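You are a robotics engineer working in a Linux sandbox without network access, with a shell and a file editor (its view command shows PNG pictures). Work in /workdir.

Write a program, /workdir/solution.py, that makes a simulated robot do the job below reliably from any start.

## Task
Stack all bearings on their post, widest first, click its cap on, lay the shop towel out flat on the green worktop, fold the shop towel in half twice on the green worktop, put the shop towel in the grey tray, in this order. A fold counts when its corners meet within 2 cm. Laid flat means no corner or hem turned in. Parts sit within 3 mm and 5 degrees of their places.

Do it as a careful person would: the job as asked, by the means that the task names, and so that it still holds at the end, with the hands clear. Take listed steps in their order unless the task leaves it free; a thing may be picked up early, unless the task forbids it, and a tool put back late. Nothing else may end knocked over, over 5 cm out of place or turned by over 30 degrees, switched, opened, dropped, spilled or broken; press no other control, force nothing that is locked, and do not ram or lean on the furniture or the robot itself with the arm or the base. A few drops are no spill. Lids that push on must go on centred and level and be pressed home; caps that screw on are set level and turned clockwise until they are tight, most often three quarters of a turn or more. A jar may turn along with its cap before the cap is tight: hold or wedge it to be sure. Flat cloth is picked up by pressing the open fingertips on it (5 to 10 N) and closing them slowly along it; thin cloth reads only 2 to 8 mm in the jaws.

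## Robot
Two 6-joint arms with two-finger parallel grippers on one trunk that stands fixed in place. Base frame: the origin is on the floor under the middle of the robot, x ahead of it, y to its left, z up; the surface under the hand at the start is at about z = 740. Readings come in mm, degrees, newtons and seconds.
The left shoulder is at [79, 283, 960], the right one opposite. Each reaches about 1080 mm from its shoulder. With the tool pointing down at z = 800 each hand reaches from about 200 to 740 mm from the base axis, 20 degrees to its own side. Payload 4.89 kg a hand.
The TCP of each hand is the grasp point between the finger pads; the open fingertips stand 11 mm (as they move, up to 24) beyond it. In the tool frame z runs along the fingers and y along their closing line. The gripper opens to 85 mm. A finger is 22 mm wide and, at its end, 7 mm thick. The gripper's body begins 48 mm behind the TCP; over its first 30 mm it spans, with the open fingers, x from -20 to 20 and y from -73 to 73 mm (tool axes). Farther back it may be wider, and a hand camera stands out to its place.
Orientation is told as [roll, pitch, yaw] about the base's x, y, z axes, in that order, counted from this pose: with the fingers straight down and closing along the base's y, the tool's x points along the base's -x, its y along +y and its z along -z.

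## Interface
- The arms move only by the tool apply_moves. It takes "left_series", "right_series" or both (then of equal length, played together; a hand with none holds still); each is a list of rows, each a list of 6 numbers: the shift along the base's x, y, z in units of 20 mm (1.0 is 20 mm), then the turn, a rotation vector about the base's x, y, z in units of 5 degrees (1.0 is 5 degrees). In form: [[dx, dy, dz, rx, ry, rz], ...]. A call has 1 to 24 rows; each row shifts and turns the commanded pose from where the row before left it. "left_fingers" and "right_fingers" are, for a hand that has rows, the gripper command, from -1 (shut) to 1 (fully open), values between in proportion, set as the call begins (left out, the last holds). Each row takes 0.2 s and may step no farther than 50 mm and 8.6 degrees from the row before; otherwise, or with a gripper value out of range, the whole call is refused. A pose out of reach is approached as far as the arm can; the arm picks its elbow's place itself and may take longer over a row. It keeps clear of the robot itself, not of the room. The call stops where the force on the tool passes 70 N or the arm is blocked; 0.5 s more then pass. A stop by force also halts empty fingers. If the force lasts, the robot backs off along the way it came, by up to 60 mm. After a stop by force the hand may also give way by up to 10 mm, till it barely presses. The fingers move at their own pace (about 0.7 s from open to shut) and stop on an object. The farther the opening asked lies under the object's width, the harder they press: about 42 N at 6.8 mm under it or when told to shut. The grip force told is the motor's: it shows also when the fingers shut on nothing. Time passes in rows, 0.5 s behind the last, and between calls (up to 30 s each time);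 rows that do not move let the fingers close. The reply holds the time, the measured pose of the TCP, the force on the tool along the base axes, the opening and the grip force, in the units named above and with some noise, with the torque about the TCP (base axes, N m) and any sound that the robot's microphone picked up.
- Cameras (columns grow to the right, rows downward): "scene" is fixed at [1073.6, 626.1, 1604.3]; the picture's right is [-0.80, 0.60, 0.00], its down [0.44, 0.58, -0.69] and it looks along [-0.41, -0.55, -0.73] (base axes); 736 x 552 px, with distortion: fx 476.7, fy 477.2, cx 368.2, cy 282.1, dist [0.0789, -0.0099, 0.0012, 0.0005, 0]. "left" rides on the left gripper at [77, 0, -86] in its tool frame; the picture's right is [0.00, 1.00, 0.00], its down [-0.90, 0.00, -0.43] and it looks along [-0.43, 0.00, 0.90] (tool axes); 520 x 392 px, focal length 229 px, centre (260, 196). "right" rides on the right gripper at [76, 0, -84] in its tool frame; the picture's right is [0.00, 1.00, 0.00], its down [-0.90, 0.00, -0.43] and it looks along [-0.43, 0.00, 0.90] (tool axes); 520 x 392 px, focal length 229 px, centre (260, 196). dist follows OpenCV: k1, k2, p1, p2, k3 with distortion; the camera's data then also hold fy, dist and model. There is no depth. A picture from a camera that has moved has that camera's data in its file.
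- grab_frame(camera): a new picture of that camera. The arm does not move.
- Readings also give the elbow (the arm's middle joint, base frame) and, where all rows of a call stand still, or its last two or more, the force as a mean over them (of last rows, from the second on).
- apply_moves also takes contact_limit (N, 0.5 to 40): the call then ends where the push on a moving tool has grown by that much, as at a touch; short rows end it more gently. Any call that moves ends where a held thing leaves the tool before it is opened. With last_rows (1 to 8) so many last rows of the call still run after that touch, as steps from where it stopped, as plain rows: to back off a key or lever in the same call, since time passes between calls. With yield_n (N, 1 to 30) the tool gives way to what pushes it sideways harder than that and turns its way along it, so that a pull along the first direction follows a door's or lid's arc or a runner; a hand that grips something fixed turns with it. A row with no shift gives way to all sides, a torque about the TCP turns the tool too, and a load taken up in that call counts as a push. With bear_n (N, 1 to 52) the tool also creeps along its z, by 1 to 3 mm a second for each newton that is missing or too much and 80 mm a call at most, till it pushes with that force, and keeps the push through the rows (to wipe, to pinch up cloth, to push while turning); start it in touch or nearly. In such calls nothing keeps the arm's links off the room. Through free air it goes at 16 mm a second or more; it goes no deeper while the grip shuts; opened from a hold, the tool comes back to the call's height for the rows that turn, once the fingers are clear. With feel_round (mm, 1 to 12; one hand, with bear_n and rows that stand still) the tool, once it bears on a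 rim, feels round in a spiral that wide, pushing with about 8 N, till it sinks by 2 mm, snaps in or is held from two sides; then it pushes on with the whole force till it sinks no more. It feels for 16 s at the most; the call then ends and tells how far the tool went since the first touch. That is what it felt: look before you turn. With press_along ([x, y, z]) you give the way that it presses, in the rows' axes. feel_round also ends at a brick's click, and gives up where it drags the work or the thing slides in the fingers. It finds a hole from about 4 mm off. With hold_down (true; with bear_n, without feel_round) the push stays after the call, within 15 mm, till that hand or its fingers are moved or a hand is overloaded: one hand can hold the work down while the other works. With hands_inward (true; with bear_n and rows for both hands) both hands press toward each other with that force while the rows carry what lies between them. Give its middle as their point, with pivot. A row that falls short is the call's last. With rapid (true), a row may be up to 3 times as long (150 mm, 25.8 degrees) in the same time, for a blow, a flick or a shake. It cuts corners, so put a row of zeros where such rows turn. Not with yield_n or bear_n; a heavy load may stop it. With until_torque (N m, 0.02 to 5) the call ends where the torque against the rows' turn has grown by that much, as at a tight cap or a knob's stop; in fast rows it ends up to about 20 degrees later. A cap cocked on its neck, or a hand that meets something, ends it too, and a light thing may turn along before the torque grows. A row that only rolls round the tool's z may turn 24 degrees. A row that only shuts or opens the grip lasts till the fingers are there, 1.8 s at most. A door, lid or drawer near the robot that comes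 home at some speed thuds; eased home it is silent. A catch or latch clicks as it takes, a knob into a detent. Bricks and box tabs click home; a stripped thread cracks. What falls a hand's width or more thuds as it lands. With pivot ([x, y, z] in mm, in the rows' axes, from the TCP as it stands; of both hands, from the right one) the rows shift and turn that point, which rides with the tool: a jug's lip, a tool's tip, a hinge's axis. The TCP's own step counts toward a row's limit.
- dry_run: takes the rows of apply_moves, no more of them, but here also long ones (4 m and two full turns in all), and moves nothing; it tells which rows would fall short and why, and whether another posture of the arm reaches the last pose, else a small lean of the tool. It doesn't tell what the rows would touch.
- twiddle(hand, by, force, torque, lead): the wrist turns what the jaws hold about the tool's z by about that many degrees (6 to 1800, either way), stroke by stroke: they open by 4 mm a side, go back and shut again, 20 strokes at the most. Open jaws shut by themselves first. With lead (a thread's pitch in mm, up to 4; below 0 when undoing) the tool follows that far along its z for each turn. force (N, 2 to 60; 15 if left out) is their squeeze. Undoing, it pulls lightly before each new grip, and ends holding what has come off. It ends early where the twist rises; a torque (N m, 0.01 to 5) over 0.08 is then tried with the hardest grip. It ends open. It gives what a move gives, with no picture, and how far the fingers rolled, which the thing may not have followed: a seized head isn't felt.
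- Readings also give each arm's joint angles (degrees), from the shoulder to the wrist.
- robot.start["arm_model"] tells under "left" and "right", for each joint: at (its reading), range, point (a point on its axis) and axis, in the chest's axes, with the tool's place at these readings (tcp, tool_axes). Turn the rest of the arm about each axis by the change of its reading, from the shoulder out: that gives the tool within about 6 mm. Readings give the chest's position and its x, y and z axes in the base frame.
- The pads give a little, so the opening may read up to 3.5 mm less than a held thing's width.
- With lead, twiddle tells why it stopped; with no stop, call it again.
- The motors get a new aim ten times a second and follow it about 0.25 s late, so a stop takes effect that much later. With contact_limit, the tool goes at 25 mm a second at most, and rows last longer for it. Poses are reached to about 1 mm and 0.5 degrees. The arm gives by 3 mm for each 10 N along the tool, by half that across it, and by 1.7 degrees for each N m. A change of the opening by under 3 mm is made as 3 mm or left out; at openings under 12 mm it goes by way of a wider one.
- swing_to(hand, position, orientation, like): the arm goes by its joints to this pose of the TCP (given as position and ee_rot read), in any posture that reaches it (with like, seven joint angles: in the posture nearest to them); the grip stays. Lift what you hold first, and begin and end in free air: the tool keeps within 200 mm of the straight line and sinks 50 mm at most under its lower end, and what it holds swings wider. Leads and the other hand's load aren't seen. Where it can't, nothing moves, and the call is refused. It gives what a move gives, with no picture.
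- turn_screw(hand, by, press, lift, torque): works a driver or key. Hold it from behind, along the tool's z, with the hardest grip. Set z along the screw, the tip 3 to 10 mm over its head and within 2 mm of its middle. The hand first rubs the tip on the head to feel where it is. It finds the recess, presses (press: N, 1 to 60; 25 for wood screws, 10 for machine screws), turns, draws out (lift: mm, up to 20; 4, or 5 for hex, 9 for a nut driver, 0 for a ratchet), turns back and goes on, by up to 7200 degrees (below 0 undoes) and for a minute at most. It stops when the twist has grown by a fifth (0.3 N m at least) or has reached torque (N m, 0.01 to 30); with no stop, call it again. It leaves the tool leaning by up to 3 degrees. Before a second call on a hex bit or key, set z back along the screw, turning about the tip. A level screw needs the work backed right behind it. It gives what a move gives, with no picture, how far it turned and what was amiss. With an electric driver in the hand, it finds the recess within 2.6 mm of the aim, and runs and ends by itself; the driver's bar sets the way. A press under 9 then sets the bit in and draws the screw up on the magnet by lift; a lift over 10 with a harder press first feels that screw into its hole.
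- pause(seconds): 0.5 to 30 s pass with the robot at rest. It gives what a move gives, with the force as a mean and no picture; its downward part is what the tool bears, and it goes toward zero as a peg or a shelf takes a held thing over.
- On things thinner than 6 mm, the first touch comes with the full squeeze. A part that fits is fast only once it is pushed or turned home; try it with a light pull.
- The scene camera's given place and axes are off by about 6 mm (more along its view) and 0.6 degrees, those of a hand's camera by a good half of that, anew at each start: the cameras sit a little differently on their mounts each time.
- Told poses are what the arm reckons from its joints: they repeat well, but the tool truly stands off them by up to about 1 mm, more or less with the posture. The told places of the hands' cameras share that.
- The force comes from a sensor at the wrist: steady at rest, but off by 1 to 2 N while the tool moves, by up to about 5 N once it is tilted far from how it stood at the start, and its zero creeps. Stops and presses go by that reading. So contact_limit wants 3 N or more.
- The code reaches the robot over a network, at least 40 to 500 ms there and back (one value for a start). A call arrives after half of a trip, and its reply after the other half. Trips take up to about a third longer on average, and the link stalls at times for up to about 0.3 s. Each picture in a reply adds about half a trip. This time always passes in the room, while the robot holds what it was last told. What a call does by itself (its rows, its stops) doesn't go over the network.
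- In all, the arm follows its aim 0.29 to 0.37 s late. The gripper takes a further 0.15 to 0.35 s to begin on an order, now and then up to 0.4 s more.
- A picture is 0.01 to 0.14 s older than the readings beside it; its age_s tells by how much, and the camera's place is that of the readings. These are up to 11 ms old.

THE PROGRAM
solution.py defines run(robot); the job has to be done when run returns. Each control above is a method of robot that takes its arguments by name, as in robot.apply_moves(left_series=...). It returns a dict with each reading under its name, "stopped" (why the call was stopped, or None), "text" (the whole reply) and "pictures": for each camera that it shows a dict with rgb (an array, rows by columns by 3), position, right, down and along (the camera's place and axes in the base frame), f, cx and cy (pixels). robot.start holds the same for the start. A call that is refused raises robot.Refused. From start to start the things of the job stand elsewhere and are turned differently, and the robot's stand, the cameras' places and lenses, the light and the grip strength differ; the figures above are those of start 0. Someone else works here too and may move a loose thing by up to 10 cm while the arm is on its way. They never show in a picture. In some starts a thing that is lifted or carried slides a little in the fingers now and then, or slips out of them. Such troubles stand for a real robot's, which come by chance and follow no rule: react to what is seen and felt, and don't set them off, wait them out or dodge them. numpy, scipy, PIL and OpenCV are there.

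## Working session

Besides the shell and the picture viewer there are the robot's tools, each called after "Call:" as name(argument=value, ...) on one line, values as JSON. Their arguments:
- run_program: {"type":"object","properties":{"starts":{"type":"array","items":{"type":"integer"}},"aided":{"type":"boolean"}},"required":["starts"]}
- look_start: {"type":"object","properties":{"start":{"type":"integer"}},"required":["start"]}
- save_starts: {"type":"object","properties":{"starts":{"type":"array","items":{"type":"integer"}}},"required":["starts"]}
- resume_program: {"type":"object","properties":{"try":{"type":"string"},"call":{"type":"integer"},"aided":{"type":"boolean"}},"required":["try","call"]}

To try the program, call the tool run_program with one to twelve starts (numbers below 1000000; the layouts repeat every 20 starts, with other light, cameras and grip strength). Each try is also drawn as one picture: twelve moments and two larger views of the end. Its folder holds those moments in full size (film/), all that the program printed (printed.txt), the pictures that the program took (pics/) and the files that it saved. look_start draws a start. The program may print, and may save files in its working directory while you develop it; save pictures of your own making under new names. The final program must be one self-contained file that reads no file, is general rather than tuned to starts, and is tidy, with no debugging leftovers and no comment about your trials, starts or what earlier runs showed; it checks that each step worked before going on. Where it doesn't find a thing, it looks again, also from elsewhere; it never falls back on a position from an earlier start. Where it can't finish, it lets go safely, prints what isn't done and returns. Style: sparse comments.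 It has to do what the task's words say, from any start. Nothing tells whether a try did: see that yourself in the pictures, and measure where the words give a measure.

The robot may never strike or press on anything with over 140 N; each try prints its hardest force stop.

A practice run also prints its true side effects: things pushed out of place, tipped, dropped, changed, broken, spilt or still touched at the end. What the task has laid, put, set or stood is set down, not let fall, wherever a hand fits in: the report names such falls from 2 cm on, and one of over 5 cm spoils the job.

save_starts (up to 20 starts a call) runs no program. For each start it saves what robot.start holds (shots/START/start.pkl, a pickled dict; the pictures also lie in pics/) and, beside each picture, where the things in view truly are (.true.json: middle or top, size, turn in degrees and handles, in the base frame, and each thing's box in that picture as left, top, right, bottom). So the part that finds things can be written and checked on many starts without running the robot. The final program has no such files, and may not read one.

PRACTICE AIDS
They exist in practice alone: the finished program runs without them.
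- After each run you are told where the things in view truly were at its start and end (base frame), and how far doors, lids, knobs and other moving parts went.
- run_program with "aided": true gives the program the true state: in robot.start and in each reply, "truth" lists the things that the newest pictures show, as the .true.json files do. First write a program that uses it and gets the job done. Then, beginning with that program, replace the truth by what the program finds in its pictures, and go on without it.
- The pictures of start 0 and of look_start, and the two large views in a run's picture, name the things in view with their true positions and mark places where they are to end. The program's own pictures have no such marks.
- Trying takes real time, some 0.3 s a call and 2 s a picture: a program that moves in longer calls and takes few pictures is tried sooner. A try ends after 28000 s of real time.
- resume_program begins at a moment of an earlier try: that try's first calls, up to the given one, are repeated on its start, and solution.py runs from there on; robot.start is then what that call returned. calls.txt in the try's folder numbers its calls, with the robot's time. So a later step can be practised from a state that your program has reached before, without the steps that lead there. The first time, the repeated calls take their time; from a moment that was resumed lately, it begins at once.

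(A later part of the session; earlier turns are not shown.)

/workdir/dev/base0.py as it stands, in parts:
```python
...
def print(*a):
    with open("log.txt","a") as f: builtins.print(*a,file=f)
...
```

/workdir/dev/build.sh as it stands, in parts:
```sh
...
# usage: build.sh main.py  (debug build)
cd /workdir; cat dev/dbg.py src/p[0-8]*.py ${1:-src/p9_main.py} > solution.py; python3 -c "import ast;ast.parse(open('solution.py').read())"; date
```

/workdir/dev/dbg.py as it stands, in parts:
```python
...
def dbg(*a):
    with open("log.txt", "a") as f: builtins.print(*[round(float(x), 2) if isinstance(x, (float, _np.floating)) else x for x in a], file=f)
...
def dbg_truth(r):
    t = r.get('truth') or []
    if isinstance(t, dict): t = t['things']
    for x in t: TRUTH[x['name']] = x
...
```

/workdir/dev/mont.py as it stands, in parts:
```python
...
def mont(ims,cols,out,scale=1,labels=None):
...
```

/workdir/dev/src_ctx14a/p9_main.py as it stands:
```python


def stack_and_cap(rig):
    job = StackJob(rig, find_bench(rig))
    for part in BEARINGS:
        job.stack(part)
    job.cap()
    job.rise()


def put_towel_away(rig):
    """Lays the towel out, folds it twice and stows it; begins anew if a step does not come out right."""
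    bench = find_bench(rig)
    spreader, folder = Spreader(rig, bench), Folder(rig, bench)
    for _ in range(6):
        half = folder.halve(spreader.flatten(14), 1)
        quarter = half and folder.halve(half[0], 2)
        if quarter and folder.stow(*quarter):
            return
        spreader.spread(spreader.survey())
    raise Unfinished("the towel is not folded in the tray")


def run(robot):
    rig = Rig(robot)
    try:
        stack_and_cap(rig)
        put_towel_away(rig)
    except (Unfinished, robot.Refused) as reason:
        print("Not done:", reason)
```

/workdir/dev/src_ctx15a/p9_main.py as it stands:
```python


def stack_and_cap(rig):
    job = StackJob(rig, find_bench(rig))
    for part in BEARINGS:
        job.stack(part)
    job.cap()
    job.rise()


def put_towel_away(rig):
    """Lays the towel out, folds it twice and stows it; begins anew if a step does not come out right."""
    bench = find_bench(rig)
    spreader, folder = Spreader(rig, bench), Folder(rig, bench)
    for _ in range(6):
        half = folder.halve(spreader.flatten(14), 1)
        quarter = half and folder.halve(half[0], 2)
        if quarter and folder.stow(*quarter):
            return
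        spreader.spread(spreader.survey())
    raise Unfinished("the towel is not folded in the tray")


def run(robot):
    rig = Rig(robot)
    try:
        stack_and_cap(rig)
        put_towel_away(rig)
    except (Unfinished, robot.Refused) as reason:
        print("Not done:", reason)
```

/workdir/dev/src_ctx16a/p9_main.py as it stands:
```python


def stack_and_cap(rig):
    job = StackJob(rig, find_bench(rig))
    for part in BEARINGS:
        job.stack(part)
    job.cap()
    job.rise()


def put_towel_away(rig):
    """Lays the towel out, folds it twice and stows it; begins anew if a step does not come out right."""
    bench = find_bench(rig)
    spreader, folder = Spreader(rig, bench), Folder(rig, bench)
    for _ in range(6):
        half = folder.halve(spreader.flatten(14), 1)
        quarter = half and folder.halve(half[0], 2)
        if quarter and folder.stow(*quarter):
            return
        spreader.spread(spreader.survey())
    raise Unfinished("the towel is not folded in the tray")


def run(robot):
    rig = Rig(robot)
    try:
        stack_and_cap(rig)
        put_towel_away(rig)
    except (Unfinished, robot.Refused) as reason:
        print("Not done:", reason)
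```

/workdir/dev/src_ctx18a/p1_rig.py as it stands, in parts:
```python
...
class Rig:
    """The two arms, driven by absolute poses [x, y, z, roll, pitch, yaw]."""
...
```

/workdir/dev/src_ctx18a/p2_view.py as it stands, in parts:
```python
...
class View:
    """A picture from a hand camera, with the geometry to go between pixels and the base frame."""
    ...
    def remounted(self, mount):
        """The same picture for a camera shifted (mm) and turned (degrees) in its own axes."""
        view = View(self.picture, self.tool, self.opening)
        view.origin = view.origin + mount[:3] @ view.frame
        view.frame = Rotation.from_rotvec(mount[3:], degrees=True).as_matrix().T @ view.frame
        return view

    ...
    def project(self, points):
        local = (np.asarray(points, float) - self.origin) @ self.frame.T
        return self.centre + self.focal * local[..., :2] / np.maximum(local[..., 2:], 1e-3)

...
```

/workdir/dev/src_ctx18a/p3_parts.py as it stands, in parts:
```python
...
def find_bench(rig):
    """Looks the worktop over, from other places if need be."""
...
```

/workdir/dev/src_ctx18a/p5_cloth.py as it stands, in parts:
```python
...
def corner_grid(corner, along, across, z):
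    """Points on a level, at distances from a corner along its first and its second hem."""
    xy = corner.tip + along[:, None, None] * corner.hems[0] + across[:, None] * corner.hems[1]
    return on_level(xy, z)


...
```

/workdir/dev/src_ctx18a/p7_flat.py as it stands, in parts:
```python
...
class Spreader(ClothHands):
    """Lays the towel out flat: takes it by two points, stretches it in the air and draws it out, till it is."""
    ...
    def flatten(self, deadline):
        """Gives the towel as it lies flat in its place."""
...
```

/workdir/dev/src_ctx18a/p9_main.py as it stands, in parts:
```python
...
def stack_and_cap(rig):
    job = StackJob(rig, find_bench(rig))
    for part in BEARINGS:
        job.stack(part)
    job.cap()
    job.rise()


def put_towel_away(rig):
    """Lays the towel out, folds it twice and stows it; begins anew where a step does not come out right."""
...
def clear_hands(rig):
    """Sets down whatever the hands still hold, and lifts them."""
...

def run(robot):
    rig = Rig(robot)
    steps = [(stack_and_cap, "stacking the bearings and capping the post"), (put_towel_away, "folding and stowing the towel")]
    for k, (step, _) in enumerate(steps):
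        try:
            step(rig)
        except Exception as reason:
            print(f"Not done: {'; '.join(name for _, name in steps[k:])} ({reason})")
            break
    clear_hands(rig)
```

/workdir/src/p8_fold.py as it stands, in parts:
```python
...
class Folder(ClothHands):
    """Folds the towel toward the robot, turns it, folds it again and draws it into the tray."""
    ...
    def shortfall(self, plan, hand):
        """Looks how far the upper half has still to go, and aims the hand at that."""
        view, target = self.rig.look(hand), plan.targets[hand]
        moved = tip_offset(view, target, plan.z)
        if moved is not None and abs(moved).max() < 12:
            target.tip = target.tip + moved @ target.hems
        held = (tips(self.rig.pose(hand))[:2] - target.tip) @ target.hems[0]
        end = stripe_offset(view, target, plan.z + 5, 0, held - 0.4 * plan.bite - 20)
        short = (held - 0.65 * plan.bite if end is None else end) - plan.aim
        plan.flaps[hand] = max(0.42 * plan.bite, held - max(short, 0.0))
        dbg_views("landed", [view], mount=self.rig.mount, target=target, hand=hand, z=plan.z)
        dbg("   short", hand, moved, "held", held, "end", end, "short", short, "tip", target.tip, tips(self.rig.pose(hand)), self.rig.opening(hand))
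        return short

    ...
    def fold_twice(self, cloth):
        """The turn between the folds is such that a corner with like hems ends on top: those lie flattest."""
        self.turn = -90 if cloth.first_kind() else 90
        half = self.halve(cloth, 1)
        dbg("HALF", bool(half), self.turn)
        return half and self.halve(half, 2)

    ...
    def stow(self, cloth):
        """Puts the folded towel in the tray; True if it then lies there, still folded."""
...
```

```bash
cd /workdir; sed -i 's/held - 0.4 \* plan.bite - 20)/held - 0.65 * plan.bite - 5)/' src/p8_fold.py; cat > dev/t_alias3.py <<'E'
exec(open('dev/load.py').read())
import glob,pickle
ims=[];lab=[]
for f in ['041_start118/landed_00','041_start118/landed_02','040_start103/landed_00','040_start103/landed_02','041_start110/landed_00','040_start91/landed_00']:
    d,truth=pickle.load(open(f'runs/{f}.pkl','rb'))
    pic,tool,op=d['views'][0]; v=View(pic,tool,op).remounted(d['mount'][d['hand']])
    t=d['target']; im=v.rgb[...,::-1].copy()
    for a in (0,50,100,150):
        p=v.project(corner_grid(t,np.array([a*1.0]),np.array([0.,100]),d['z']+5))[0].astype(int)
        cv2.line(im,tuple(map(int,p[0])),tuple(map(int,p[1])),(255,255,0),1)
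    ims.append(im);lab.append(f)
mont(ims,3,'pics/m.png',1.0,lab)
E
python dev/t_alias3.py; python -c "
import pickle; s=pickle.load(open('/workdir/shots/138/start.pkl','rb')); print(s['left_position'], s['right_position'])"
```

```text
[549.8, 418.4, 1070.0] [629.3, -112.5, 1009.1]
```

View /workdir/pics/m.png

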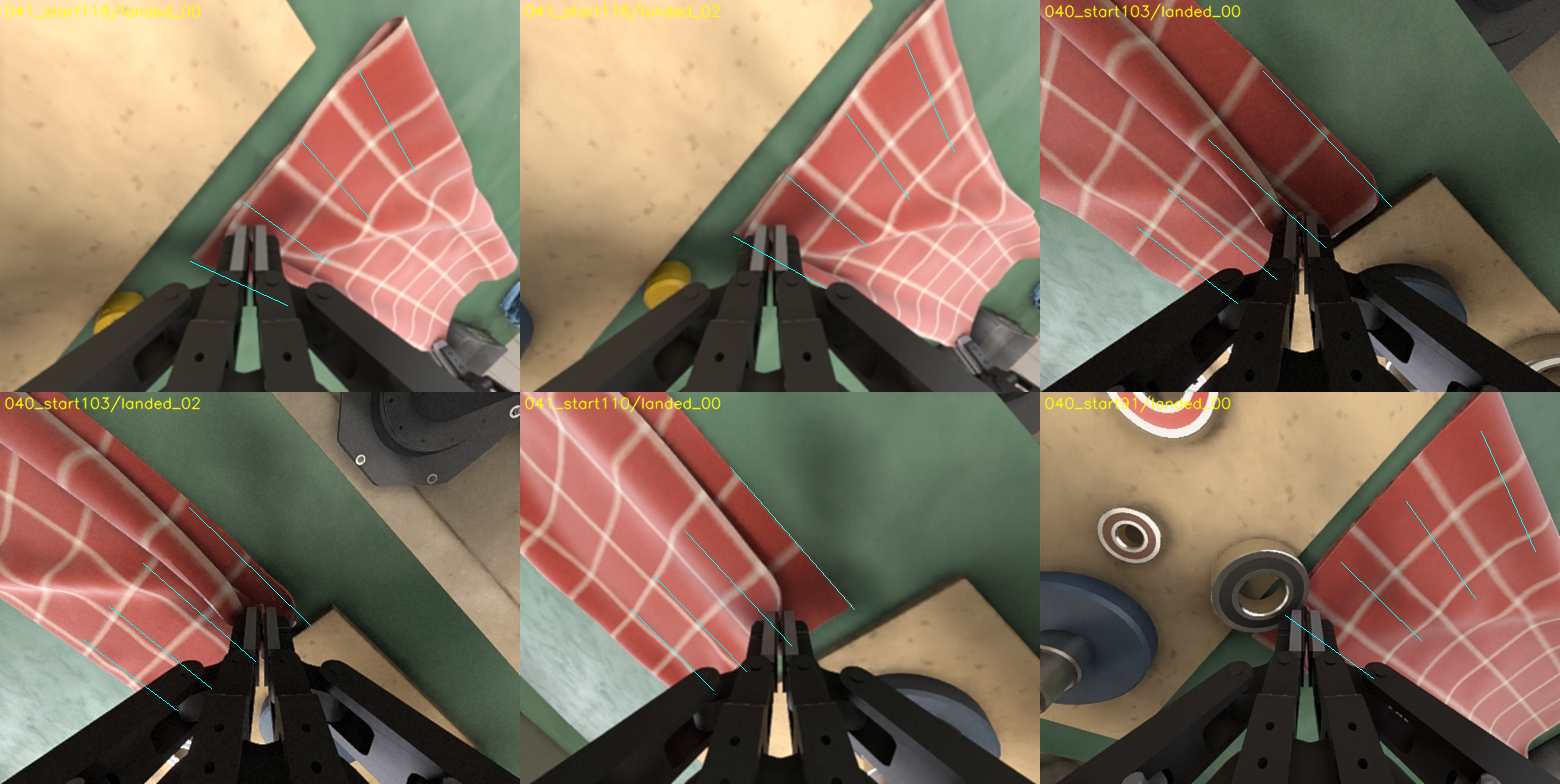

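```bash
cd /workdir; python - <<'E'
s=open('src/p9_main.py').read()
s=s[:s.index('def run(robot)')]+'''
def run(robot):
    import traceback
    dbg(time.time()); dbg_truth(robot.start)
    rig = Rig(robot)
    if 'truth' not in robot.start or abs(robot.start['left_position'][0] - 549.8) + abs(robot.start['left_position'][1] - 418.4) < 0.6:
        try:
            stack_and_cap(rig)
            dbg('RIGID', rig.clock, time.time())
            if 'truth' not in robot.start: put_towel_away(rig)
        except Exception as e:
            dbg('UNFINISHED', traceback.format_exc())
        return clear_hands(rig)
    t0 = rig.clock
    try:
        bench = find_bench(rig)
        spreader, folder = Spreader(rig, bench), Folder(rig, bench, 0)
        while rig.clock < t0 + 300:
            cloth = spreader.flatten(t0 + 300); dbg('FLAT', rig.clock - t0, time.time())
            r = folder.fold_twice(cloth); dbg('QUARTER', bool(r), rig.clock - t0)
            r = r and folder.stow(r); dbg('STOWED', r, rig.clock - t0)
            if r: break
    except Exception as e:
        dbg('UNFINISHED', traceback.format_exc())
    clear_hands(rig)
    dbg('END', rig.clock, time.time())
'''
open('dev/m66.py','w').write(s)
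E
dev/build.sh dev/m66.py; timeout 100 python dev/smoke2.py 0 2>&1 | tail -3
```

```text
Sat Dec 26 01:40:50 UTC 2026
```

Call:
run_program(starts=[120,121,124,126,127,128,129,130,133,134,136,138], aided=true)

```text
start 120: the program ran to its end; ended at 375 s after 233 calls; force stops 0; side effects: none; picture: runs/044_start120/film.png
truly, at the start (base frame, mm): white-sealed bearing middle [726.0, 240.0, 755.0], turned -90.0 degrees; black-sealed bearing middle [644.0, 118.0, 756.0], turned -90.0 degrees; blue-sealed bearing middle [611.0, 220.0, 756.0], turned -28.0 degrees; red-sealed bearing middle [723.0, 87.0, 755.0], turned 39.0 degrees; green-sealed bearing middle [612.0, 293.0, 752.0], turned -130.0 degrees; orange-sealed bearing middle [736.0, 170.0, 754.0], turned -90.0 degrees; brown-sealed bearing middle [676.0, 180.0, 753.0], turned -90.0 degrees; keeper cap middle [478.0, 225.0, 758.0], turned 77.0 degrees; shop towel middle [712.0, -206.0, 761.0], its own corners [[684.0, -205.0, 741.0], [627.0, -290.0, 759.0], [769.0, -255.0, 741.0], [806.0, -76.0, 744.0]], 25% lying open; grey tray top [603.0, -550.0, 744.0], turned -84.0 degrees; bearing post middle [523.0, 140.0, 804.0], turned -90.0 degrees; new copper coil middle [758.0, 660.0, 759.0], turned -90.0 degrees; bearing board middle [608.0, 180.0, 744.0], turned -90.0 degrees; wing nut middle [818.0, 797.0, 867.0], turned -90.0 degrees; red scrap tray middle [878.0, 630.0, 757.0], turned -90.0 degrees
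truly, at the end (base frame, mm): white-sealed bearing middle [726.0, 240.0, 755.0], turned -90.0 degrees; black-sealed bearing middle [644.0, 118.0, 756.0], turned -90.0 degrees; blue-sealed bearing middle [611.0, 220.0, 756.0], turned -28.0 degrees; red-sealed bearing middle [723.0, 87.0, 755.0], turned 39.0 degrees; green-sealed bearing middle [612.0, 293.0, 752.0], turned -130.0 degrees; orange-sealed bearing middle [736.0, 170.0, 754.0], turned -90.0 degrees; brown-sealed bearing middle [676.0, 180.0, 753.0], turned -90.0 degrees; keeper cap middle [478.0, 225.0, 758.0], turned 77.0 degrees; shop towel middle [612.0, -557.0, 747.0], its own corners [[694.0, -449.0, 753.0], [700.0, -456.0, 745.0], [694.0, -459.0, 757.0], [694.0, -454.0, 762.0]], 26% lying open; green worktop top [797.0, -210.0, 740.0], turned -90.0 degrees; grey tray top [603.0, -550.0, 744.0], turned -84.0 degrees; blue t-shirt middle [895.0, -573.0, 784.0], its own corners (two of the hem, then the upper outer ends) [[801.0, -580.0, 743.0], [905.0, -554.0, 742.0], [814.0, -698.0, 752.0], [826.0, -513.0, 741.0]], the middle of its top edge [1004.0, -604.0, 744.0], 12% lying open; grey tray middle [603.0, -550.0, 757.0], turned -84.0 degrees; bearing post middle [523.0, 140.0, 804.0], turned -90.0 degrees

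start 121: the program ran to its end; ended at 370 s after 178 calls; force stops 0; side effects: none; picture: runs/044_start121/film.png
truly, at the start (base frame, mm): white-sealed bearing middle [695.0, 232.0, 755.0], turned -102.0 degrees; black-sealed bearing middle [604.0, 28.0, 756.0], turned -74.0 degrees; blue-sealed bearing middle [526.0, 245.0, 753.0], turned -24.0 degrees; red-sealed bearing middle [559.0, 122.0, 755.0], turned 10.0 degrees; green-sealed bearing middle [500.0, 171.0, 754.0], turned -156.0 degrees; orange-sealed bearing middle [698.0, 89.0, 754.0], turned -36.0 degrees; brown-sealed bearing middle [681.0, 39.0, 753.0], turned -177.0 degrees; keeper cap middle [386.0, 146.0, 749.0], turned 171.0 degrees; shop towel middle [576.0, -219.0, 758.0], its own corners [[554.0, -201.0, 741.0], [458.0, -262.0, 744.0], [622.0, -320.0, 741.0], [694.0, -107.0, 741.0]], 29% lying open; green worktop top [747.0, -260.0, 740.0], turned -90.0 degrees; grey tray top [513.0, -576.0, 744.0], turned -93.0 degrees; bearing board middle [558.0, 130.0, 744.0], turned -90.0 degrees; bearing post middle [473.0, 90.0, 804.0], turned -90.0 degrees
truly, at the end (base frame, mm): white-sealed bearing middle [695.0, 232.0, 755.0], turned -102.0 degrees; black-sealed bearing middle [604.0, 28.0, 756.0], turned -74.0 degrees; blue-sealed bearing middle [526.0, 245.0, 753.0], turned -24.0 degrees; red-sealed bearing middle [559.0, 122.0, 755.0], turned 10.0 degrees; green-sealed bearing middle [500.0, 171.0, 754.0], turned -156.0 degrees; orange-sealed bearing middle [698.0, 89.0, 754.0], turned -36.0 degrees; brown-sealed bearing middle [681.0, 39.0, 753.0], turned -177.0 degrees; keeper cap middle [386.0, 146.0, 749.0], turned 171.0 degrees; shop towel middle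 [648.0, -203.0, 742.0], its own corners [[854.0, -30.0, 741.0], [831.0, -405.0, 752.0], [441.0, -389.0, 741.0], [479.0, -5.0, 762.0]], 97% lying open; green worktop top [747.0, -260.0, 740.0], turned -90.0 degrees; grey tray top [513.0, -576.0, 744.0], turned -93.0 degrees; new copper coil middle [708.0, 610.0, 759.0], turned -90.0 degrees

start 124: the program ran to its end; ended at 410 s after 263 calls; force stops 0; side effects: none; picture: runs/044_start124/film.png
truly, at the start (base frame, mm): white-sealed bearing middle [707.0, 297.0, 755.0], turned -76.0 degrees; black-sealed bearing middle [612.0, 143.0, 756.0], turned 31.0 degrees; blue-sealed bearing middle [592.0, 292.0, 756.0], turned -90.0 degrees; red-sealed bearing middle [680.0, 158.0, 755.0], turned -90.0 degrees; green-sealed bearing middle [522.0, 330.0, 754.0], turned 2.0 degrees; orange-sealed bearing middle [686.0, 220.0, 754.0], turned -90.0 degrees; brown-sealed bearing middle [599.0, 229.0, 753.0], turned -147.0 degrees; keeper cap middle [474.0, 269.0, 758.0], turned -70.0 degrees; shop towel middle [598.0, -145.0, 760.0], its own corners [[555.0, -148.0, 741.0], [485.0, -186.0, 741.0], [654.0, -265.0, 745.0], [731.0, -59.0, 741.0]], 30% lying open; green worktop top [747.0, -160.0, 740.0], turned -90.0 degrees; grey tray top [536.0, -504.0, 744.0], turned -100.0 degrees; bearing post middle [473.0, 190.0, 804.0], turned -90.0 degrees; bearing board middle [558.0, 230.0, 744.0], turned -90.0 degrees
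truly, at the end (base frame, mm): white-sealed bearing middle [707.0, 297.0, 755.0], turned -76.0 degrees; black-sealed bearing middle [612.0, 143.0, 756.0], turned 31.0 degrees; blue-sealed bearing middle [592.0, 292.0, 756.0], turned -90.0 degrees; red-sealed bearing middle [680.0, 158.0, 755.0], turned -90.0 degrees; green-sealed bearing middle [522.0, 330.0, 754.0], turned 2.0 degrees; orange-sealed bearing middle [686.0, 220.0, 754.0], turned -90.0 degrees; brown-sealed bearing middle [599.0, 229.0, 753.0], turned -147.0 degrees; keeper cap middle [474.0, 269.0, 758.0], turned -70.0 degrees; shop towel middle [536.0, -500.0, 747.0], its own corners [[632.0, -411.0, 747.0], [641.0, -415.0, 745.0], [642.0, -427.0, 756.0], [638.0, -418.0, 758.0]], 26% lying open; green worktop top [747.0, -160.0, 740.0], turned -90.0 degrees; grey tray top [536.0, -504.0, 744.0], turned -100.0 degrees; blue t-shirt middle [844.0, -523.0, 784.0], its own corners (two of the hem, then the upper outer ends) [[751.0, -530.0, 743.0], [855.0, -504.0, 742.0], [764.0, -648.0, 752.0], [776.0, -463.0, 741.0]], the middle of its top edge [954.0, -554.0, 744.0], 12% lying open; grey tray middle [536.0, -504.0, 757.0], turned -100.0 degrees; bearing post middle [473.0, 190.0, 804.0], turned -90.0 degrees; bearing board middle [558.0, 230.0, 744.0], turned -90.0 degrees

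start 126: the program ran to its end; ended at 341 s after 233 calls; force stops 0; side effects: none; picture: runs/044_start126/film.png
truly, at the start (base frame, mm): white-sealed bearing middle [611.0, 190.0, 755.0], turned -113.0 degrees; black-sealed bearing middle [462.0, 78.0, 756.0], turned -46.0 degrees; blue-sealed bearing middle [492.0, 192.0, 756.0], turned -90.0 degrees; red-sealed bearing middle [570.0, 30.0, 755.0], turned -85.0 degrees; green-sealed bearing middle [381.0, 216.0, 754.0], turned -147.0 degrees; orange-sealed bearing middle [586.0, 120.0, 754.0], turned -90.0 degrees; brown-sealed bearing middle [538.0, 99.0, 753.0], turned 42.0 degrees; keeper cap middle [310.0, 213.0, 758.0], turned -73.0 degrees; shop towel middle [472.0, -182.0, 759.0], its own corners [[443.0, -185.0, 741.0], [399.0, -282.0, 743.0], [558.0, -237.0, 741.0], [525.0, -34.0, 741.0]], 27% lying open; green worktop top [647.0, -260.0, 740.0], turned -90.0 degrees; grey tray top [465.0, -616.0, 744.0], turned -104.0 degrees; bearing board middle [458.0, 130.0, 744.0], turned -90.0 degrees; bearing post middle [373.0, 90.0, 804.0], turned -90.0 degrees; new copper coil middle [608.0, 610.0, 759.0], turned -90.0 degrees; red scrap tray middle [728.0, 580.0, 757.0], turned -90.0 degrees
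truly, at the end (base frame, mm): white-sealed bearing middle [611.0, 190.0, 755.0], turned -113.0 degrees; black-sealed bearing middle [462.0, 78.0, 756.0], turned -46.0 degrees; blue-sealed bearing middle [492.0, 192.0, 756.0], turned -90.0 degrees; red-sealed bearing middle [570.0, 30.0, 755.0], turned -85.0 degrees; green-sealed bearing middle [381.0, 216.0, 754.0], turned -147.0 degrees; orange-sealed bearing middle [586.0, 120.0, 754.0], turned -90.0 degrees; brown-sealed bearing middle [538.0, 99.0, 753.0], turned 42.0 degrees; keeper cap middle [310.0, 213.0, 758.0], turned -73.0 degrees; shop towel middle [463.0, -615.0, 747.0], its own corners [[571.0, -534.0, 746.0], [576.0, -541.0, 745.0], [568.0, -541.0, 755.0], [568.0, -535.0, 757.0]], 26% lying open; green worktop top [647.0, -260.0, 740.0], turned -90.0 degrees; grey tray top [465.0, -616.0, 744.0], turned -104.0 degrees; blue t-shirt middle [744.0, -623.0, 784.0], its own corners (two of the hem, then the upper outer ends) [[651.0, -630.0, 742.0], [755.0, -604.0, 742.0], [665.0, -751.0, 752.0], [676.0, -563.0, 741.0]], the middle of its top edge [854.0, -654.0, 744.0], 12% lying open; new copper coil middle [608.0, 610.0, 759.0], turned -90.0 degrees; grey tray middle [465.0, -616.0, 757.0], turned -104.0 degrees; red scrap tray middle [728.0, 580.0, 757.0], turned -90.0 degrees

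start 127: the program ran to its end; ended at 311 s after 154 calls; force stops 0; side effects: none; picture: runs/044_start127/film.png
truly, at the start (base frame, mm): white-sealed bearing middle [703.0, 359.0, 755.0], turned -64.0 degrees; black-sealed bearing middle [583.0, 185.0, 756.0], turned -132.0 degrees; blue-sealed bearing middle [568.0, 342.0, 756.0], turned -94.0 degrees; red-sealed bearing middle [680.0, 181.0, 755.0], turned 114.0 degrees; green-sealed bearing middle [496.0, 388.0, 754.0], turned 117.0 degrees; orange-sealed bearing middle [699.0, 258.0, 754.0], turned 6.0 degrees; brown-sealed bearing middle [626.0, 280.0, 753.0], turned -90.0 degrees; keeper cap middle [390.0, 400.0, 749.0], turned 163.0 degrees; shop towel middle [605.0, -59.0, 759.0], its own corners [[581.0, -41.0, 741.0], [493.0, -117.0, 745.0], [636.0, -170.0, 741.0], [750.0, 31.0, 741.0]], 27% lying open; green worktop top [747.0, -110.0, 740.0], turned -90.0 degrees; grey tray top [588.0, -467.0, 744.0], turned -96.0 degrees; bearing post middle [473.0, 240.0, 804.0], turned -90.0 degrees; bearing board middle [558.0, 280.0, 744.0], turned -90.0 degrees
truly, at the end (base frame, mm): white-sealed bearing middle [703.0, 359.0, 755.0], turned -64.0 degrees; black-sealed bearing middle [583.0, 185.0, 756.0], turned -132.0 degrees; blue-sealed bearing middle [568.0, 342.0, 756.0], turned -94.0 degrees; red-sealed bearing middle [680.0, 181.0, 755.0], turned 114.0 degrees; green-sealed bearing middle [496.0, 388.0, 754.0], turned 117.0 degrees; orange-sealed bearing middle [699.0, 258.0, 754.0], turned 6.0 degrees; brown-sealed bearing middle [626.0, 280.0, 753.0], turned -90.0 degrees; keeper cap middle [390.0, 400.0, 749.0], turned 163.0 degrees; shop towel middle [623.0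, -69.0, 741.0], its own corners [[429.0, 126.0, 753.0], [821.0, 124.0, 741.0], [819.0, -267.0, 741.0], [436.0, -261.0, 741.0]], 99% lying open; green worktop top [747.0, -110.0, 740.0], turned -90.0 degrees; grey tray top [588.0, -467.0, 744.0], turned -96.0 degrees; bearing post middle [473.0, 240.0, 804.0], turned -90.0 degrees; bearing board middle [558.0, 280.0, 744.0], turned -90.0 degrees

start 128: the program ran to its end; ended at 476 s after 268 calls; force stops 0; side effects: none; picture: runs/044_start128/film.png
truly, at the start (base frame, mm): white-sealed bearing middle [669.0, 271.0, 755.0], turned -104.0 degrees; black-sealed bearing middle [594.0, 118.0, 756.0], turned -90.0 degrees; blue-sealed bearing middle [533.0, 284.0, 756.0], turned -159.0 degrees; red-sealed bearing middle [699.0, 111.0, 755.0], turned -36.0 degrees; green-sealed bearing middle [533.0, 217.0, 754.0], turned 171.0 degrees; orange-sealed bearing middle [686.0, 170.0, 754.0], turned -90.0 degrees; brown-sealed bearing middle [615.0, 187.0, 753.0], turned 148.0 degrees; keeper cap middle [452.0, 304.0, 752.0], turned 9.0 degrees; shop towel middle [601.0, -164.0, 760.0], its own corners [[575.0, -146.0, 741.0], [493.0, -213.0, 742.0], [653.0, -260.0, 742.0], [745.0, -53.0, 741.0]], 27% lying open; green worktop top [747.0, -210.0, 740.0], turned -90.0 degrees; grey tray top [556.0, -565.0, 744.0], turned -117.0 degrees; bearing board middle [558.0, 180.0, 744.0], turned -90.0 degrees; bearing post middle [473.0, 140.0, 804.0], turned -90.0 degrees
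truly, at the end (base frame, mm): white-sealed bearing middle [669.0, 271.0, 755.0], turned -104.0 degrees; black-sealed bearing middle [594.0, 118.0, 756.0], turned -90.0 degrees; blue-sealed bearing middle [533.0, 284.0, 756.0], turned -159.0 degrees; red-sealed bearing middle [699.0, 111.0, 755.0], turned -36.0 degrees; green-sealed bearing middle [533.0, 217.0, 754.0], turned 171.0 degrees; orange-sealed bearing middle [686.0, 170.0, 754.0], turned -90.0 degrees; brown-sealed bearing middle [615.0, 187.0, 753.0], turned 148.0 degrees; keeper cap middle [452.0, 304.0, 752.0], turned 9.0 degrees; shop towel middle [543.0, -568.0, 747.0], its own corners [[533.0, -439.0, 749.0], [525.0, -443.0, 762.0], [513.0, -443.0, 750.0], [523.0, -439.0, 749.0]], 27% lying open; green worktop top [747.0, -210.0, 740.0], turned -90.0 degrees; grey tray top [556.0, -565.0, 744.0], turned -117.0 degrees; blue t-shirt middle [845.0, -572.0, 784.0], its own corners (two of the hem, then the upper outer ends) [[751.0, -580.0, 743.0], [855.0, -554.0, 742.0], [764.0, -698.0, 752.0], [776.0, -513.0, 741.0]], the middle of its top edge [954.0, -604.0, 744.0], 12% lying open; grey tray middle [556.0, -565.0, 757.0], turned -117.0 degrees; bearing post middle [473.0, 140.0, 804.0], turned -90.0 degrees; bearing board middle [558.0, 180.0, 744.0], turned -90.0 degrees; new copper coil middle [708.0, 660.0, 759.0], turned -90.0 degrees

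start 129: the program ran to its end; ended at 355 s after 176 calls; force stops 0; side effects: none; picture: runs/044_start129/film.png
truly, at the start (base frame, mm): white-sealed bearing middle [576.0, 240.0, 755.0], turned -90.0 degrees; black-sealed bearing middle [462.0, 104.0, 756.0], turned 154.0 degrees; blue-sealed bearing middle [495.0, 292.0, 754.0], turned -112.0 degrees; red-sealed bearing middle [563.0, 77.0, 755.0], turned 36.0 degrees; green-sealed bearing middle [291.0, 186.0, 752.0], turned -65.0 degrees; orange-sealed bearing middle [586.0, 170.0, 754.0], turned -90.0 degrees; brown-sealed bearing middle [487.0, 189.0, 753.0], turned 47.0 degrees; keeper cap middle [622.0, 295.0, 753.0], turned 85.0 degrees; shop towel middle [564.0, -126.0, 759.0], its own corners [[536.0, -137.0, 741.0], [503.0, -233.0, 741.0], [659.0, -168.0, 757.0], [611.0, 42.0, 741.0]], 29% lying open; green worktop top [647.0, -210.0, 740.0], turned -90.0 degrees; grey tray top [474.0, -513.0, 744.0], turned -90.0 degrees; red scrap tray middle [728.0, 630.0, 757.0], turned -90.0 degrees; new copper coil middle [608.0, 660.0, 759.0], turned -90.0 degrees; wing nut middle [668.0, 797.0, 867.0], turned -90.0 degrees; volute cover middle [654.0, 850.0, 875.0], turned -90.0 degrees; seal ring middle [668.0, 850.0, 848.0], turned -90.0 degrees
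truly, at the end (base frame, mm): white-sealed bearing middle [576.0, 240.0, 755.0], turned -90.0 degrees; black-sealed bearing middle [462.0, 104.0, 756.0], turned 154.0 degrees; blue-sealed bearing middle [495.0, 292.0, 754.0], turned -112.0 degrees; red-sealed bearing middle [563.0, 77.0, 755.0], turned 36.0 degrees; green-sealed bearing middle [291.0, 186.0, 752.0], turned -65.0 degrees; orange-sealed bearing middle [586.0, 170.0, 754.0], turned -90.0 degrees; brown-sealed bearing middle [487.0, 189.0, 753.0], turned 47.0 degrees; shop towel middle [640.0, -161.0, 742.0], its own corners [[849.0, -343.0, 747.0], [823.0, 37.0, 751.0], [435.0, 25.0, 741.0], [492.0, -344.0, 741.0]], 96% lying open; green worktop top [647.0, -210.0, 740.0], turned -90.0 degrees; grey tray top [474.0, -513.0, 744.0], turned -90.0 degrees; bearing board middle [458.0, 180.0, 744.0], turned -90.0 degrees; bearing post middle [373.0, 140.0, 804.0], turned -90.0 degrees; wing nut middle [668.0, 797.0, 867.0], turned -90.0 degrees

start 130: the program ran to its end; ended at 510 s after 324 calls; force stops 0; side effects: none; picture: runs/044_start130/film.png
truly, at the start (base frame, mm): white-sealed bearing middle [697.0, 238.0, 755.0], turned 26.0 degrees; black-sealed bearing middle [597.0, 81.0, 756.0], turned -13.0 degrees; blue-sealed bearing middle [584.0, 294.0, 754.0], turned 54.0 degrees; red-sealed bearing middle [680.0, 108.0, 755.0], turned -90.0 degrees; green-sealed bearing middle [503.0, 218.0, 754.0], turned 8.0 degrees; orange-sealed bearing middle [570.0, 207.0, 754.0], turned -53.0 degrees; brown-sealed bearing middle [625.0, 193.0, 753.0], turned -90.0 degrees; keeper cap middle [352.0, 224.0, 749.0], turned -150.0 degrees; shop towel middle [563.0,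 -153.0, 763.0], its own corners [[534.0, -164.0, 741.0], [472.0, -242.0, 741.0], [613.0, -216.0, 748.0], [647.0, -7.0, 741.0]], 22% lying open; green worktop top [747.0, -210.0, 740.0], turned -90.0 degrees; grey tray top [566.0, -519.0, 744.0], turned -96.0 degrees; new copper coil middle [708.0, 660.0, 759.0], turned -90.0 degrees; bearing board middle [558.0, 180.0, 744.0], turned -90.0 degrees; bearing post middle [473.0, 140.0, 804.0], turned -90.0 degrees; red scrap tray middle [828.0, 630.0, 757.0], turned -90.0 degrees
truly, at the end (base frame, mm): white-sealed bearing middle [697.0, 238.0, 755.0], turned 26.0 degrees; black-sealed bearing middle [597.0, 81.0, 756.0], turned -13.0 degrees; blue-sealed bearing middle [584.0, 294.0, 754.0], turned 54.0 degrees; red-sealed bearing middle [680.0, 108.0, 755.0], turned -90.0 degrees; green-sealed bearing middle [503.0, 218.0, 754.0], turned 8.0 degrees; orange-sealed bearing middle [570.0, 207.0, 754.0], turned -53.0 degrees; brown-sealed bearing middle [625.0, 193.0, 753.0], turned -90.0 degrees; keeper cap middle [352.0, 224.0, 749.0], turned -150.0 degrees; shop towel middle [560.0, -512.0, 747.0], its own corners [[661.0, -422.0, 751.0], [659.0, -426.0, 756.0], [651.0, -428.0, 766.0], [660.0, -423.0, 749.0]], 26% lying open; green worktop top [747.0, -210.0, 740.0], turned -90.0 degrees; grey tray top [566.0, -519.0, 744.0], turned -96.0 degrees; blue t-shirt middle [845.0, -573.0, 784.0], its own corners (two of the hem, then the upper outer ends) [[751.0, -580.0, 743.0], [855.0, -554.0, 742.0], [764.0, -698.0, 752.0], [775.0, -513.0, 741.0]], the middle of its top edge [954.0, -604.0, 744.0], 12% lying open; grey tray middle [566.0, -519.0, 757.0], turned -96.0 degrees; bearing post middle [473.0, 140.0,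 804.0], turned -90.0 degrees; bearing board middle [558.0, 180.0, 744.0], turned -90.0 degrees

start 133: the program ran to its end; ended at 495 s after 269 calls; force stops 0; side effects: none; picture: runs/044_start133/film.png
truly, at the start (base frame, mm): white-sealed bearing middle [677.0, 221.0, 755.0], turned -135.0 degrees; black-sealed bearing middle [558.0, 124.0, 756.0], turned 2.0 degrees; blue-sealed bearing middle [499.0, 213.0, 756.0], turned 37.0 degrees; red-sealed bearing middle [663.0, 64.0, 755.0], turned 100.0 degrees; green-sealed bearing middle [403.0, 188.0, 754.0], turned 65.0 degrees; orange-sealed bearing middle [686.0, 120.0, 754.0], turned -90.0 degrees; brown-sealed bearing middle [557.0, 41.0, 753.0], turned -114.0 degrees; keeper cap middle [396.0, 246.0, 753.0], turned -129.0 degrees; shop towel middle [618.0, -234.0, 761.0], its own corners [[594.0, -222.0, 741.0], [512.0, -285.0, 743.0], [666.0, -311.0, 741.0], [765.0, -153.0, 741.0]], 25% lying open; green worktop top [747.0, -260.0, 740.0], turned -90.0 degrees; grey tray top [546.0, -629.0, 744.0], turned -84.0 degrees; new copper coil middle [708.0, 610.0, 759.0], turned -90.0 degrees; bearing board middle [558.0, 130.0, 744.0], turned -90.0 degrees; red scrap tray middle [828.0, 580.0, 757.0], turned -90.0 degrees; bearing post middle [473.0, 90.0, 804.0], turned -90.0 degrees; wing nut middle [768.0, 747.0, 867.0], turned -90.0 degrees
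truly, at the end (base frame, mm): white-sealed bearing middle [677.0, 221.0, 755.0], turned -135.0 degrees; black-sealed bearing middle [558.0, 124.0, 756.0], turned 2.0 degrees; blue-sealed bearing middle [499.0, 213.0, 756.0], turned 37.0 degrees; red-sealed bearing middle [663.0, 64.0, 755.0], turned 100.0 degrees; green-sealed bearing middle [403.0, 188.0, 754.0], turned 65.0 degrees; orange-sealed bearing middle [686.0, 120.0, 754.0], turned -90.0 degrees; brown-sealed bearing middle [557.0, 41.0, 753.0], turned -114.0 degrees; keeper cap middle [396.0, 246.0, 753.0], turned -129.0 degrees; shop towel middle [507.0, -118.0, 745.0], its own corners [[560.0, -159.0, 745.0], [412.0, -202.0, 757.0], [423.0, -212.0, 750.0], [426.0, -214.0, 741.0]], 27% lying open; green worktop top [747.0, -260.0, 740.0], turned -90.0 degrees; grey tray top [546.0, -629.0, 744.0], turned -84.0 degrees; bearing post middle [473.0, 90.0, 804.0], turned -90.0 degrees; bearing board middle [558.0, 130.0, 744.0], turned -90.0 degrees

start 134: the program ran to its end; ended at 386 s after 255 calls; force stops 0; side effects: none; picture: runs/044_start134/film.png
truly, at the start (base frame, mm): white-sealed bearing middle [676.0, 240.0, 755.0], turned -90.0 degrees; black-sealed bearing middle [586.0, 80.0, 756.0], turned -175.0 degrees; blue-sealed bearing middle [574.0, 268.0, 756.0], turned -72.0 degrees; red-sealed bearing middle [578.0, 157.0, 755.0], turned -94.0 degrees; green-sealed bearing middle [493.0, 278.0, 754.0], turned 44.0 degrees; orange-sealed bearing middle [686.0, 170.0, 754.0], turned -90.0 degrees; brown-sealed bearing middle [666.0, 94.0, 753.0], turned -98.0 degrees; keeper cap middle [402.0, 276.0, 758.0], turned 2.0 degrees; shop towel middle [676.0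, -160.0, 758.0], its own corners [[638.0, -149.0, 742.0], [572.0, -229.0, 745.0], [737.0, -222.0, 741.0], [782.0, -19.0, 741.0]], 30% lying open; green worktop top [747.0, -210.0, 740.0], turned -90.0 degrees; grey tray top [596.0, -585.0, 744.0], turned -96.0 degrees; bearing board middle [558.0, 180.0, 744.0], turned -90.0 degrees; bearing post middle [473.0, 140.0, 804.0], turned -90.0 degrees; new copper coil middle [708.0, 660.0, 759.0], turned -90.0 degrees
truly, at the end (base frame, mm): white-sealed bearing middle [676.0, 240.0, 755.0], turned -90.0 degrees; black-sealed bearing middle [586.0, 80.0, 756.0], turned -175.0 degrees; blue-sealed bearing middle [574.0, 268.0, 756.0], turned -72.0 degrees; red-sealed bearing middle [578.0, 157.0, 755.0], turned -94.0 degrees; green-sealed bearing middle [493.0, 278.0, 754.0], turned 44.0 degrees; orange-sealed bearing middle [686.0, 170.0, 754.0], turned -90.0 degrees; brown-sealed bearing middle [666.0, 94.0, 753.0], turned -98.0 degrees; keeper cap middle [402.0, 276.0, 758.0], turned 2.0 degrees; shop towel middle [586.0, -573.0, 747.0], its own corners [[678.0, -477.0, 751.0], [677.0, -472.0, 745.0], [673.0, -479.0, 762.0], [676.0, -473.0, 751.0]], 26% lying open; green worktop top [747.0, -210.0, 740.0], turned -90.0 degrees; grey tray top [596.0, -585.0, 744.0], turned -96.0 degrees; blue t-shirt middle [844.0, -573.0, 784.0], its own corners (two of the hem, then the upper outer ends) [[751.0, -580.0, 743.0], [855.0, -554.0, 742.0], [765.0, -699.0, 752.0], [776.0, -513.0, 741.0]], the middle of its top edge [954.0, -604.0, 744.0], 12% lying open; grey tray middle [596.0, -585.0, 757.0], turned -96.0 degrees; bearing post middle [473.0, 140.0, 804.0], turned -90.0 degrees; bearing board middle [558.0, 180.0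, 744.0], turned -90.0 degrees

start 136: the program ran to its end; ended at 547 s after 354 calls; force stops 0; side effects: none; picture: runs/044_start136/film.png
truly, at the start (base frame, mm): white-sealed bearing middle [622.0, 348.0, 755.0], turned -20.0 degrees; black-sealed bearing middle [574.0, 215.0, 756.0], turned -18.0 degrees; blue-sealed bearing middle [527.0, 352.0, 756.0], turned -138.0 degrees; red-sealed bearing middle [684.0, 196.0, 755.0], turned 12.0 degrees; green-sealed bearing middle [392.0, 306.0, 752.0], turned -8.0 degrees; orange-sealed bearing middle [686.0, 270.0, 754.0], turned -90.0 degrees; brown-sealed bearing middle [626.0, 280.0, 753.0], turned -90.0 degrees; keeper cap middle [416.0, 356.0, 758.0], turned 14.0 degrees; shop towel middle [653.0, -65.0, 761.0], its own corners [[623.0, -74.0, 741.0], [595.0, -176.0, 745.0], [728.0, -124.0, 741.0], [730.0, 77.0, 741.0]], 24% lying open; grey tray top [588.0, -474.0, 744.0], turned -89.0 degrees; bearing post middle [473.0, 240.0, 804.0], turned -90.0 degrees; bearing board middle [558.0, 280.0, 744.0], turned -90.0 degrees
truly, at the end (base frame, mm): white-sealed bearing middle [622.0, 348.0, 755.0], turned -20.0 degrees; black-sealed bearing middle [574.0, 215.0, 756.0], turned -18.0 degrees; blue-sealed bearing middle [527.0, 352.0, 756.0], turned -138.0 degrees; red-sealed bearing middle [684.0, 196.0, 755.0], turned 12.0 degrees; green-sealed bearing middle [392.0, 306.0, 752.0], turned -8.0 degrees; orange-sealed bearing middle [686.0, 270.0, 754.0], turned -90.0 degrees; brown-sealed bearing middle [626.0, 280.0, 753.0], turned -90.0 degrees; keeper cap middle [416.0, 356.0, 758.0], turned 14.0 degrees; shop towel middle [574.0, -463.0, 747.0], its own corners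 [[656.0, -355.0, 750.0], [657.0, -363.0, 754.0], [646.0, -357.0, 756.0], [656.0, -353.0, 748.0]], 26% lying open; green worktop top [747.0, -110.0, 740.0], turned -90.0 degrees; grey tray top [588.0, -474.0, 744.0], turned -89.0 degrees; blue t-shirt middle [844.0, -473.0, 784.0], its own corners (two of the hem, then the upper outer ends) [[751.0, -480.0, 742.0], [855.0, -454.0, 742.0], [764.0, -599.0, 752.0], [775.0, -414.0, 741.0]], the middle of its top edge [954.0, -504.0, 744.0], 12% lying open; grey tray middle [588.0, -474.0, 757.0], turned -89.0 degrees; bearing post middle [473.0, 240.0, 804.0], turned -90.0 degrees; bearing board middle [558.0, 280.0, 744.0], turned -90.0 degrees

start 138: the program ran to its end; ended at 453 s after 358 calls; force stops 0; side effects: none; picture: runs/044_start138/film.png
truly, at the start (base frame, mm): white-sealed bearing middle [566.0, 263.0, 755.0], turned 170.0 degrees; black-sealed bearing middle [464.0, 87.0, 756.0], turned -26.0 degrees; blue-sealed bearing middle [316.0, 292.0, 754.0], turned 75.0 degrees; red-sealed bearing middle [556.0, 111.0, 755.0], turned -67.0 degrees; green-sealed bearing middle [244.0, 284.0, 752.0], turned -154.0 degrees; orange-sealed bearing middle [536.0, 170.0, 754.0], turned -90.0 degrees; brown-sealed bearing middle [434.0, 174.0, 753.0], turned -69.0 degrees; keeper cap middle [377.0, 61.0, 749.0], turned 2.0 degrees; shop towel middle [496.0, -235.0, 761.0], its own corners [[473.0, -200.0, 741.0], [391.0, -275.0, 743.0], [514.0, -350.0, 750.0], [615.0, -136.0, 741.0]], 25% lying open; green worktop top [597.0, -210.0, 740.0], turned -90.0 degrees; grey tray top [400.0, -506.0, 744.0], turned -80.0 degrees; new copper coil middle [558.0, 660.0, 759.0], turned -90.0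 degrees; red scrap tray middle [678.0, 630.0, 757.0], turned -90.0 degrees; bearing board middle [408.0, 180.0, 744.0], turned -90.0 degrees; wing nut middle [618.0, 797.0, 867.0], turned -90.0 degrees
truly, at the end (base frame, mm): white-sealed bearing middle [324.0, 141.0, 769.0], turned 159.0 degrees; black-sealed bearing middle [324.0, 141.0, 783.0], turned -11.0 degrees; blue-sealed bearing middle [324.0, 141.0, 798.0], turned 169.0 degrees; red-sealed bearing middle [324.0, 141.0, 811.0], turned -71.0 degrees; green-sealed bearing middle [324.0, 141.0, 822.0], turned -134.0 degrees; orange-sealed bearing middle [324.0, 141.0, 833.0], turned -26.0 degrees; brown-sealed bearing middle [324.0, 140.0, 842.0], turned -45.0 degrees; keeper cap middle [324.0, 140.0, 856.0], turned 1.0 degrees; shop towel middle [496.0, -235.0, 761.0], its own corners [[473.0, -200.0, 741.0], [391.0, -275.0, 743.0], [514.0, -350.0, 750.0], [615.0, -136.0, 741.0]], 25% lying open; green worktop top [597.0, -210.0, 740.0], turned -90.0 degrees; grey tray top [400.0, -506.0, 744.0], turned -80.0 degrees; bearing post middle [324.0, 140.0, 804.0], turned -87.0 degrees; bearing board middle [409.0, 179.0, 744.0], turned -90.0 degrees; blue t-shirt middle [695.0, -572.0, 784.0], its own corners (two of the hem, then the upper outer ends) [[601.0, -580.0, 743.0], [705.0, -554.0, 742.0], [614.0, -698.0, 752.0], [626.0, -513.0, 741.0]], the middle of its top edge [804.0, -604.0, 744.0], 12% lying open; grey tray middle [400.0, -506.0, 757.0], turned -80.0 degrees
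```

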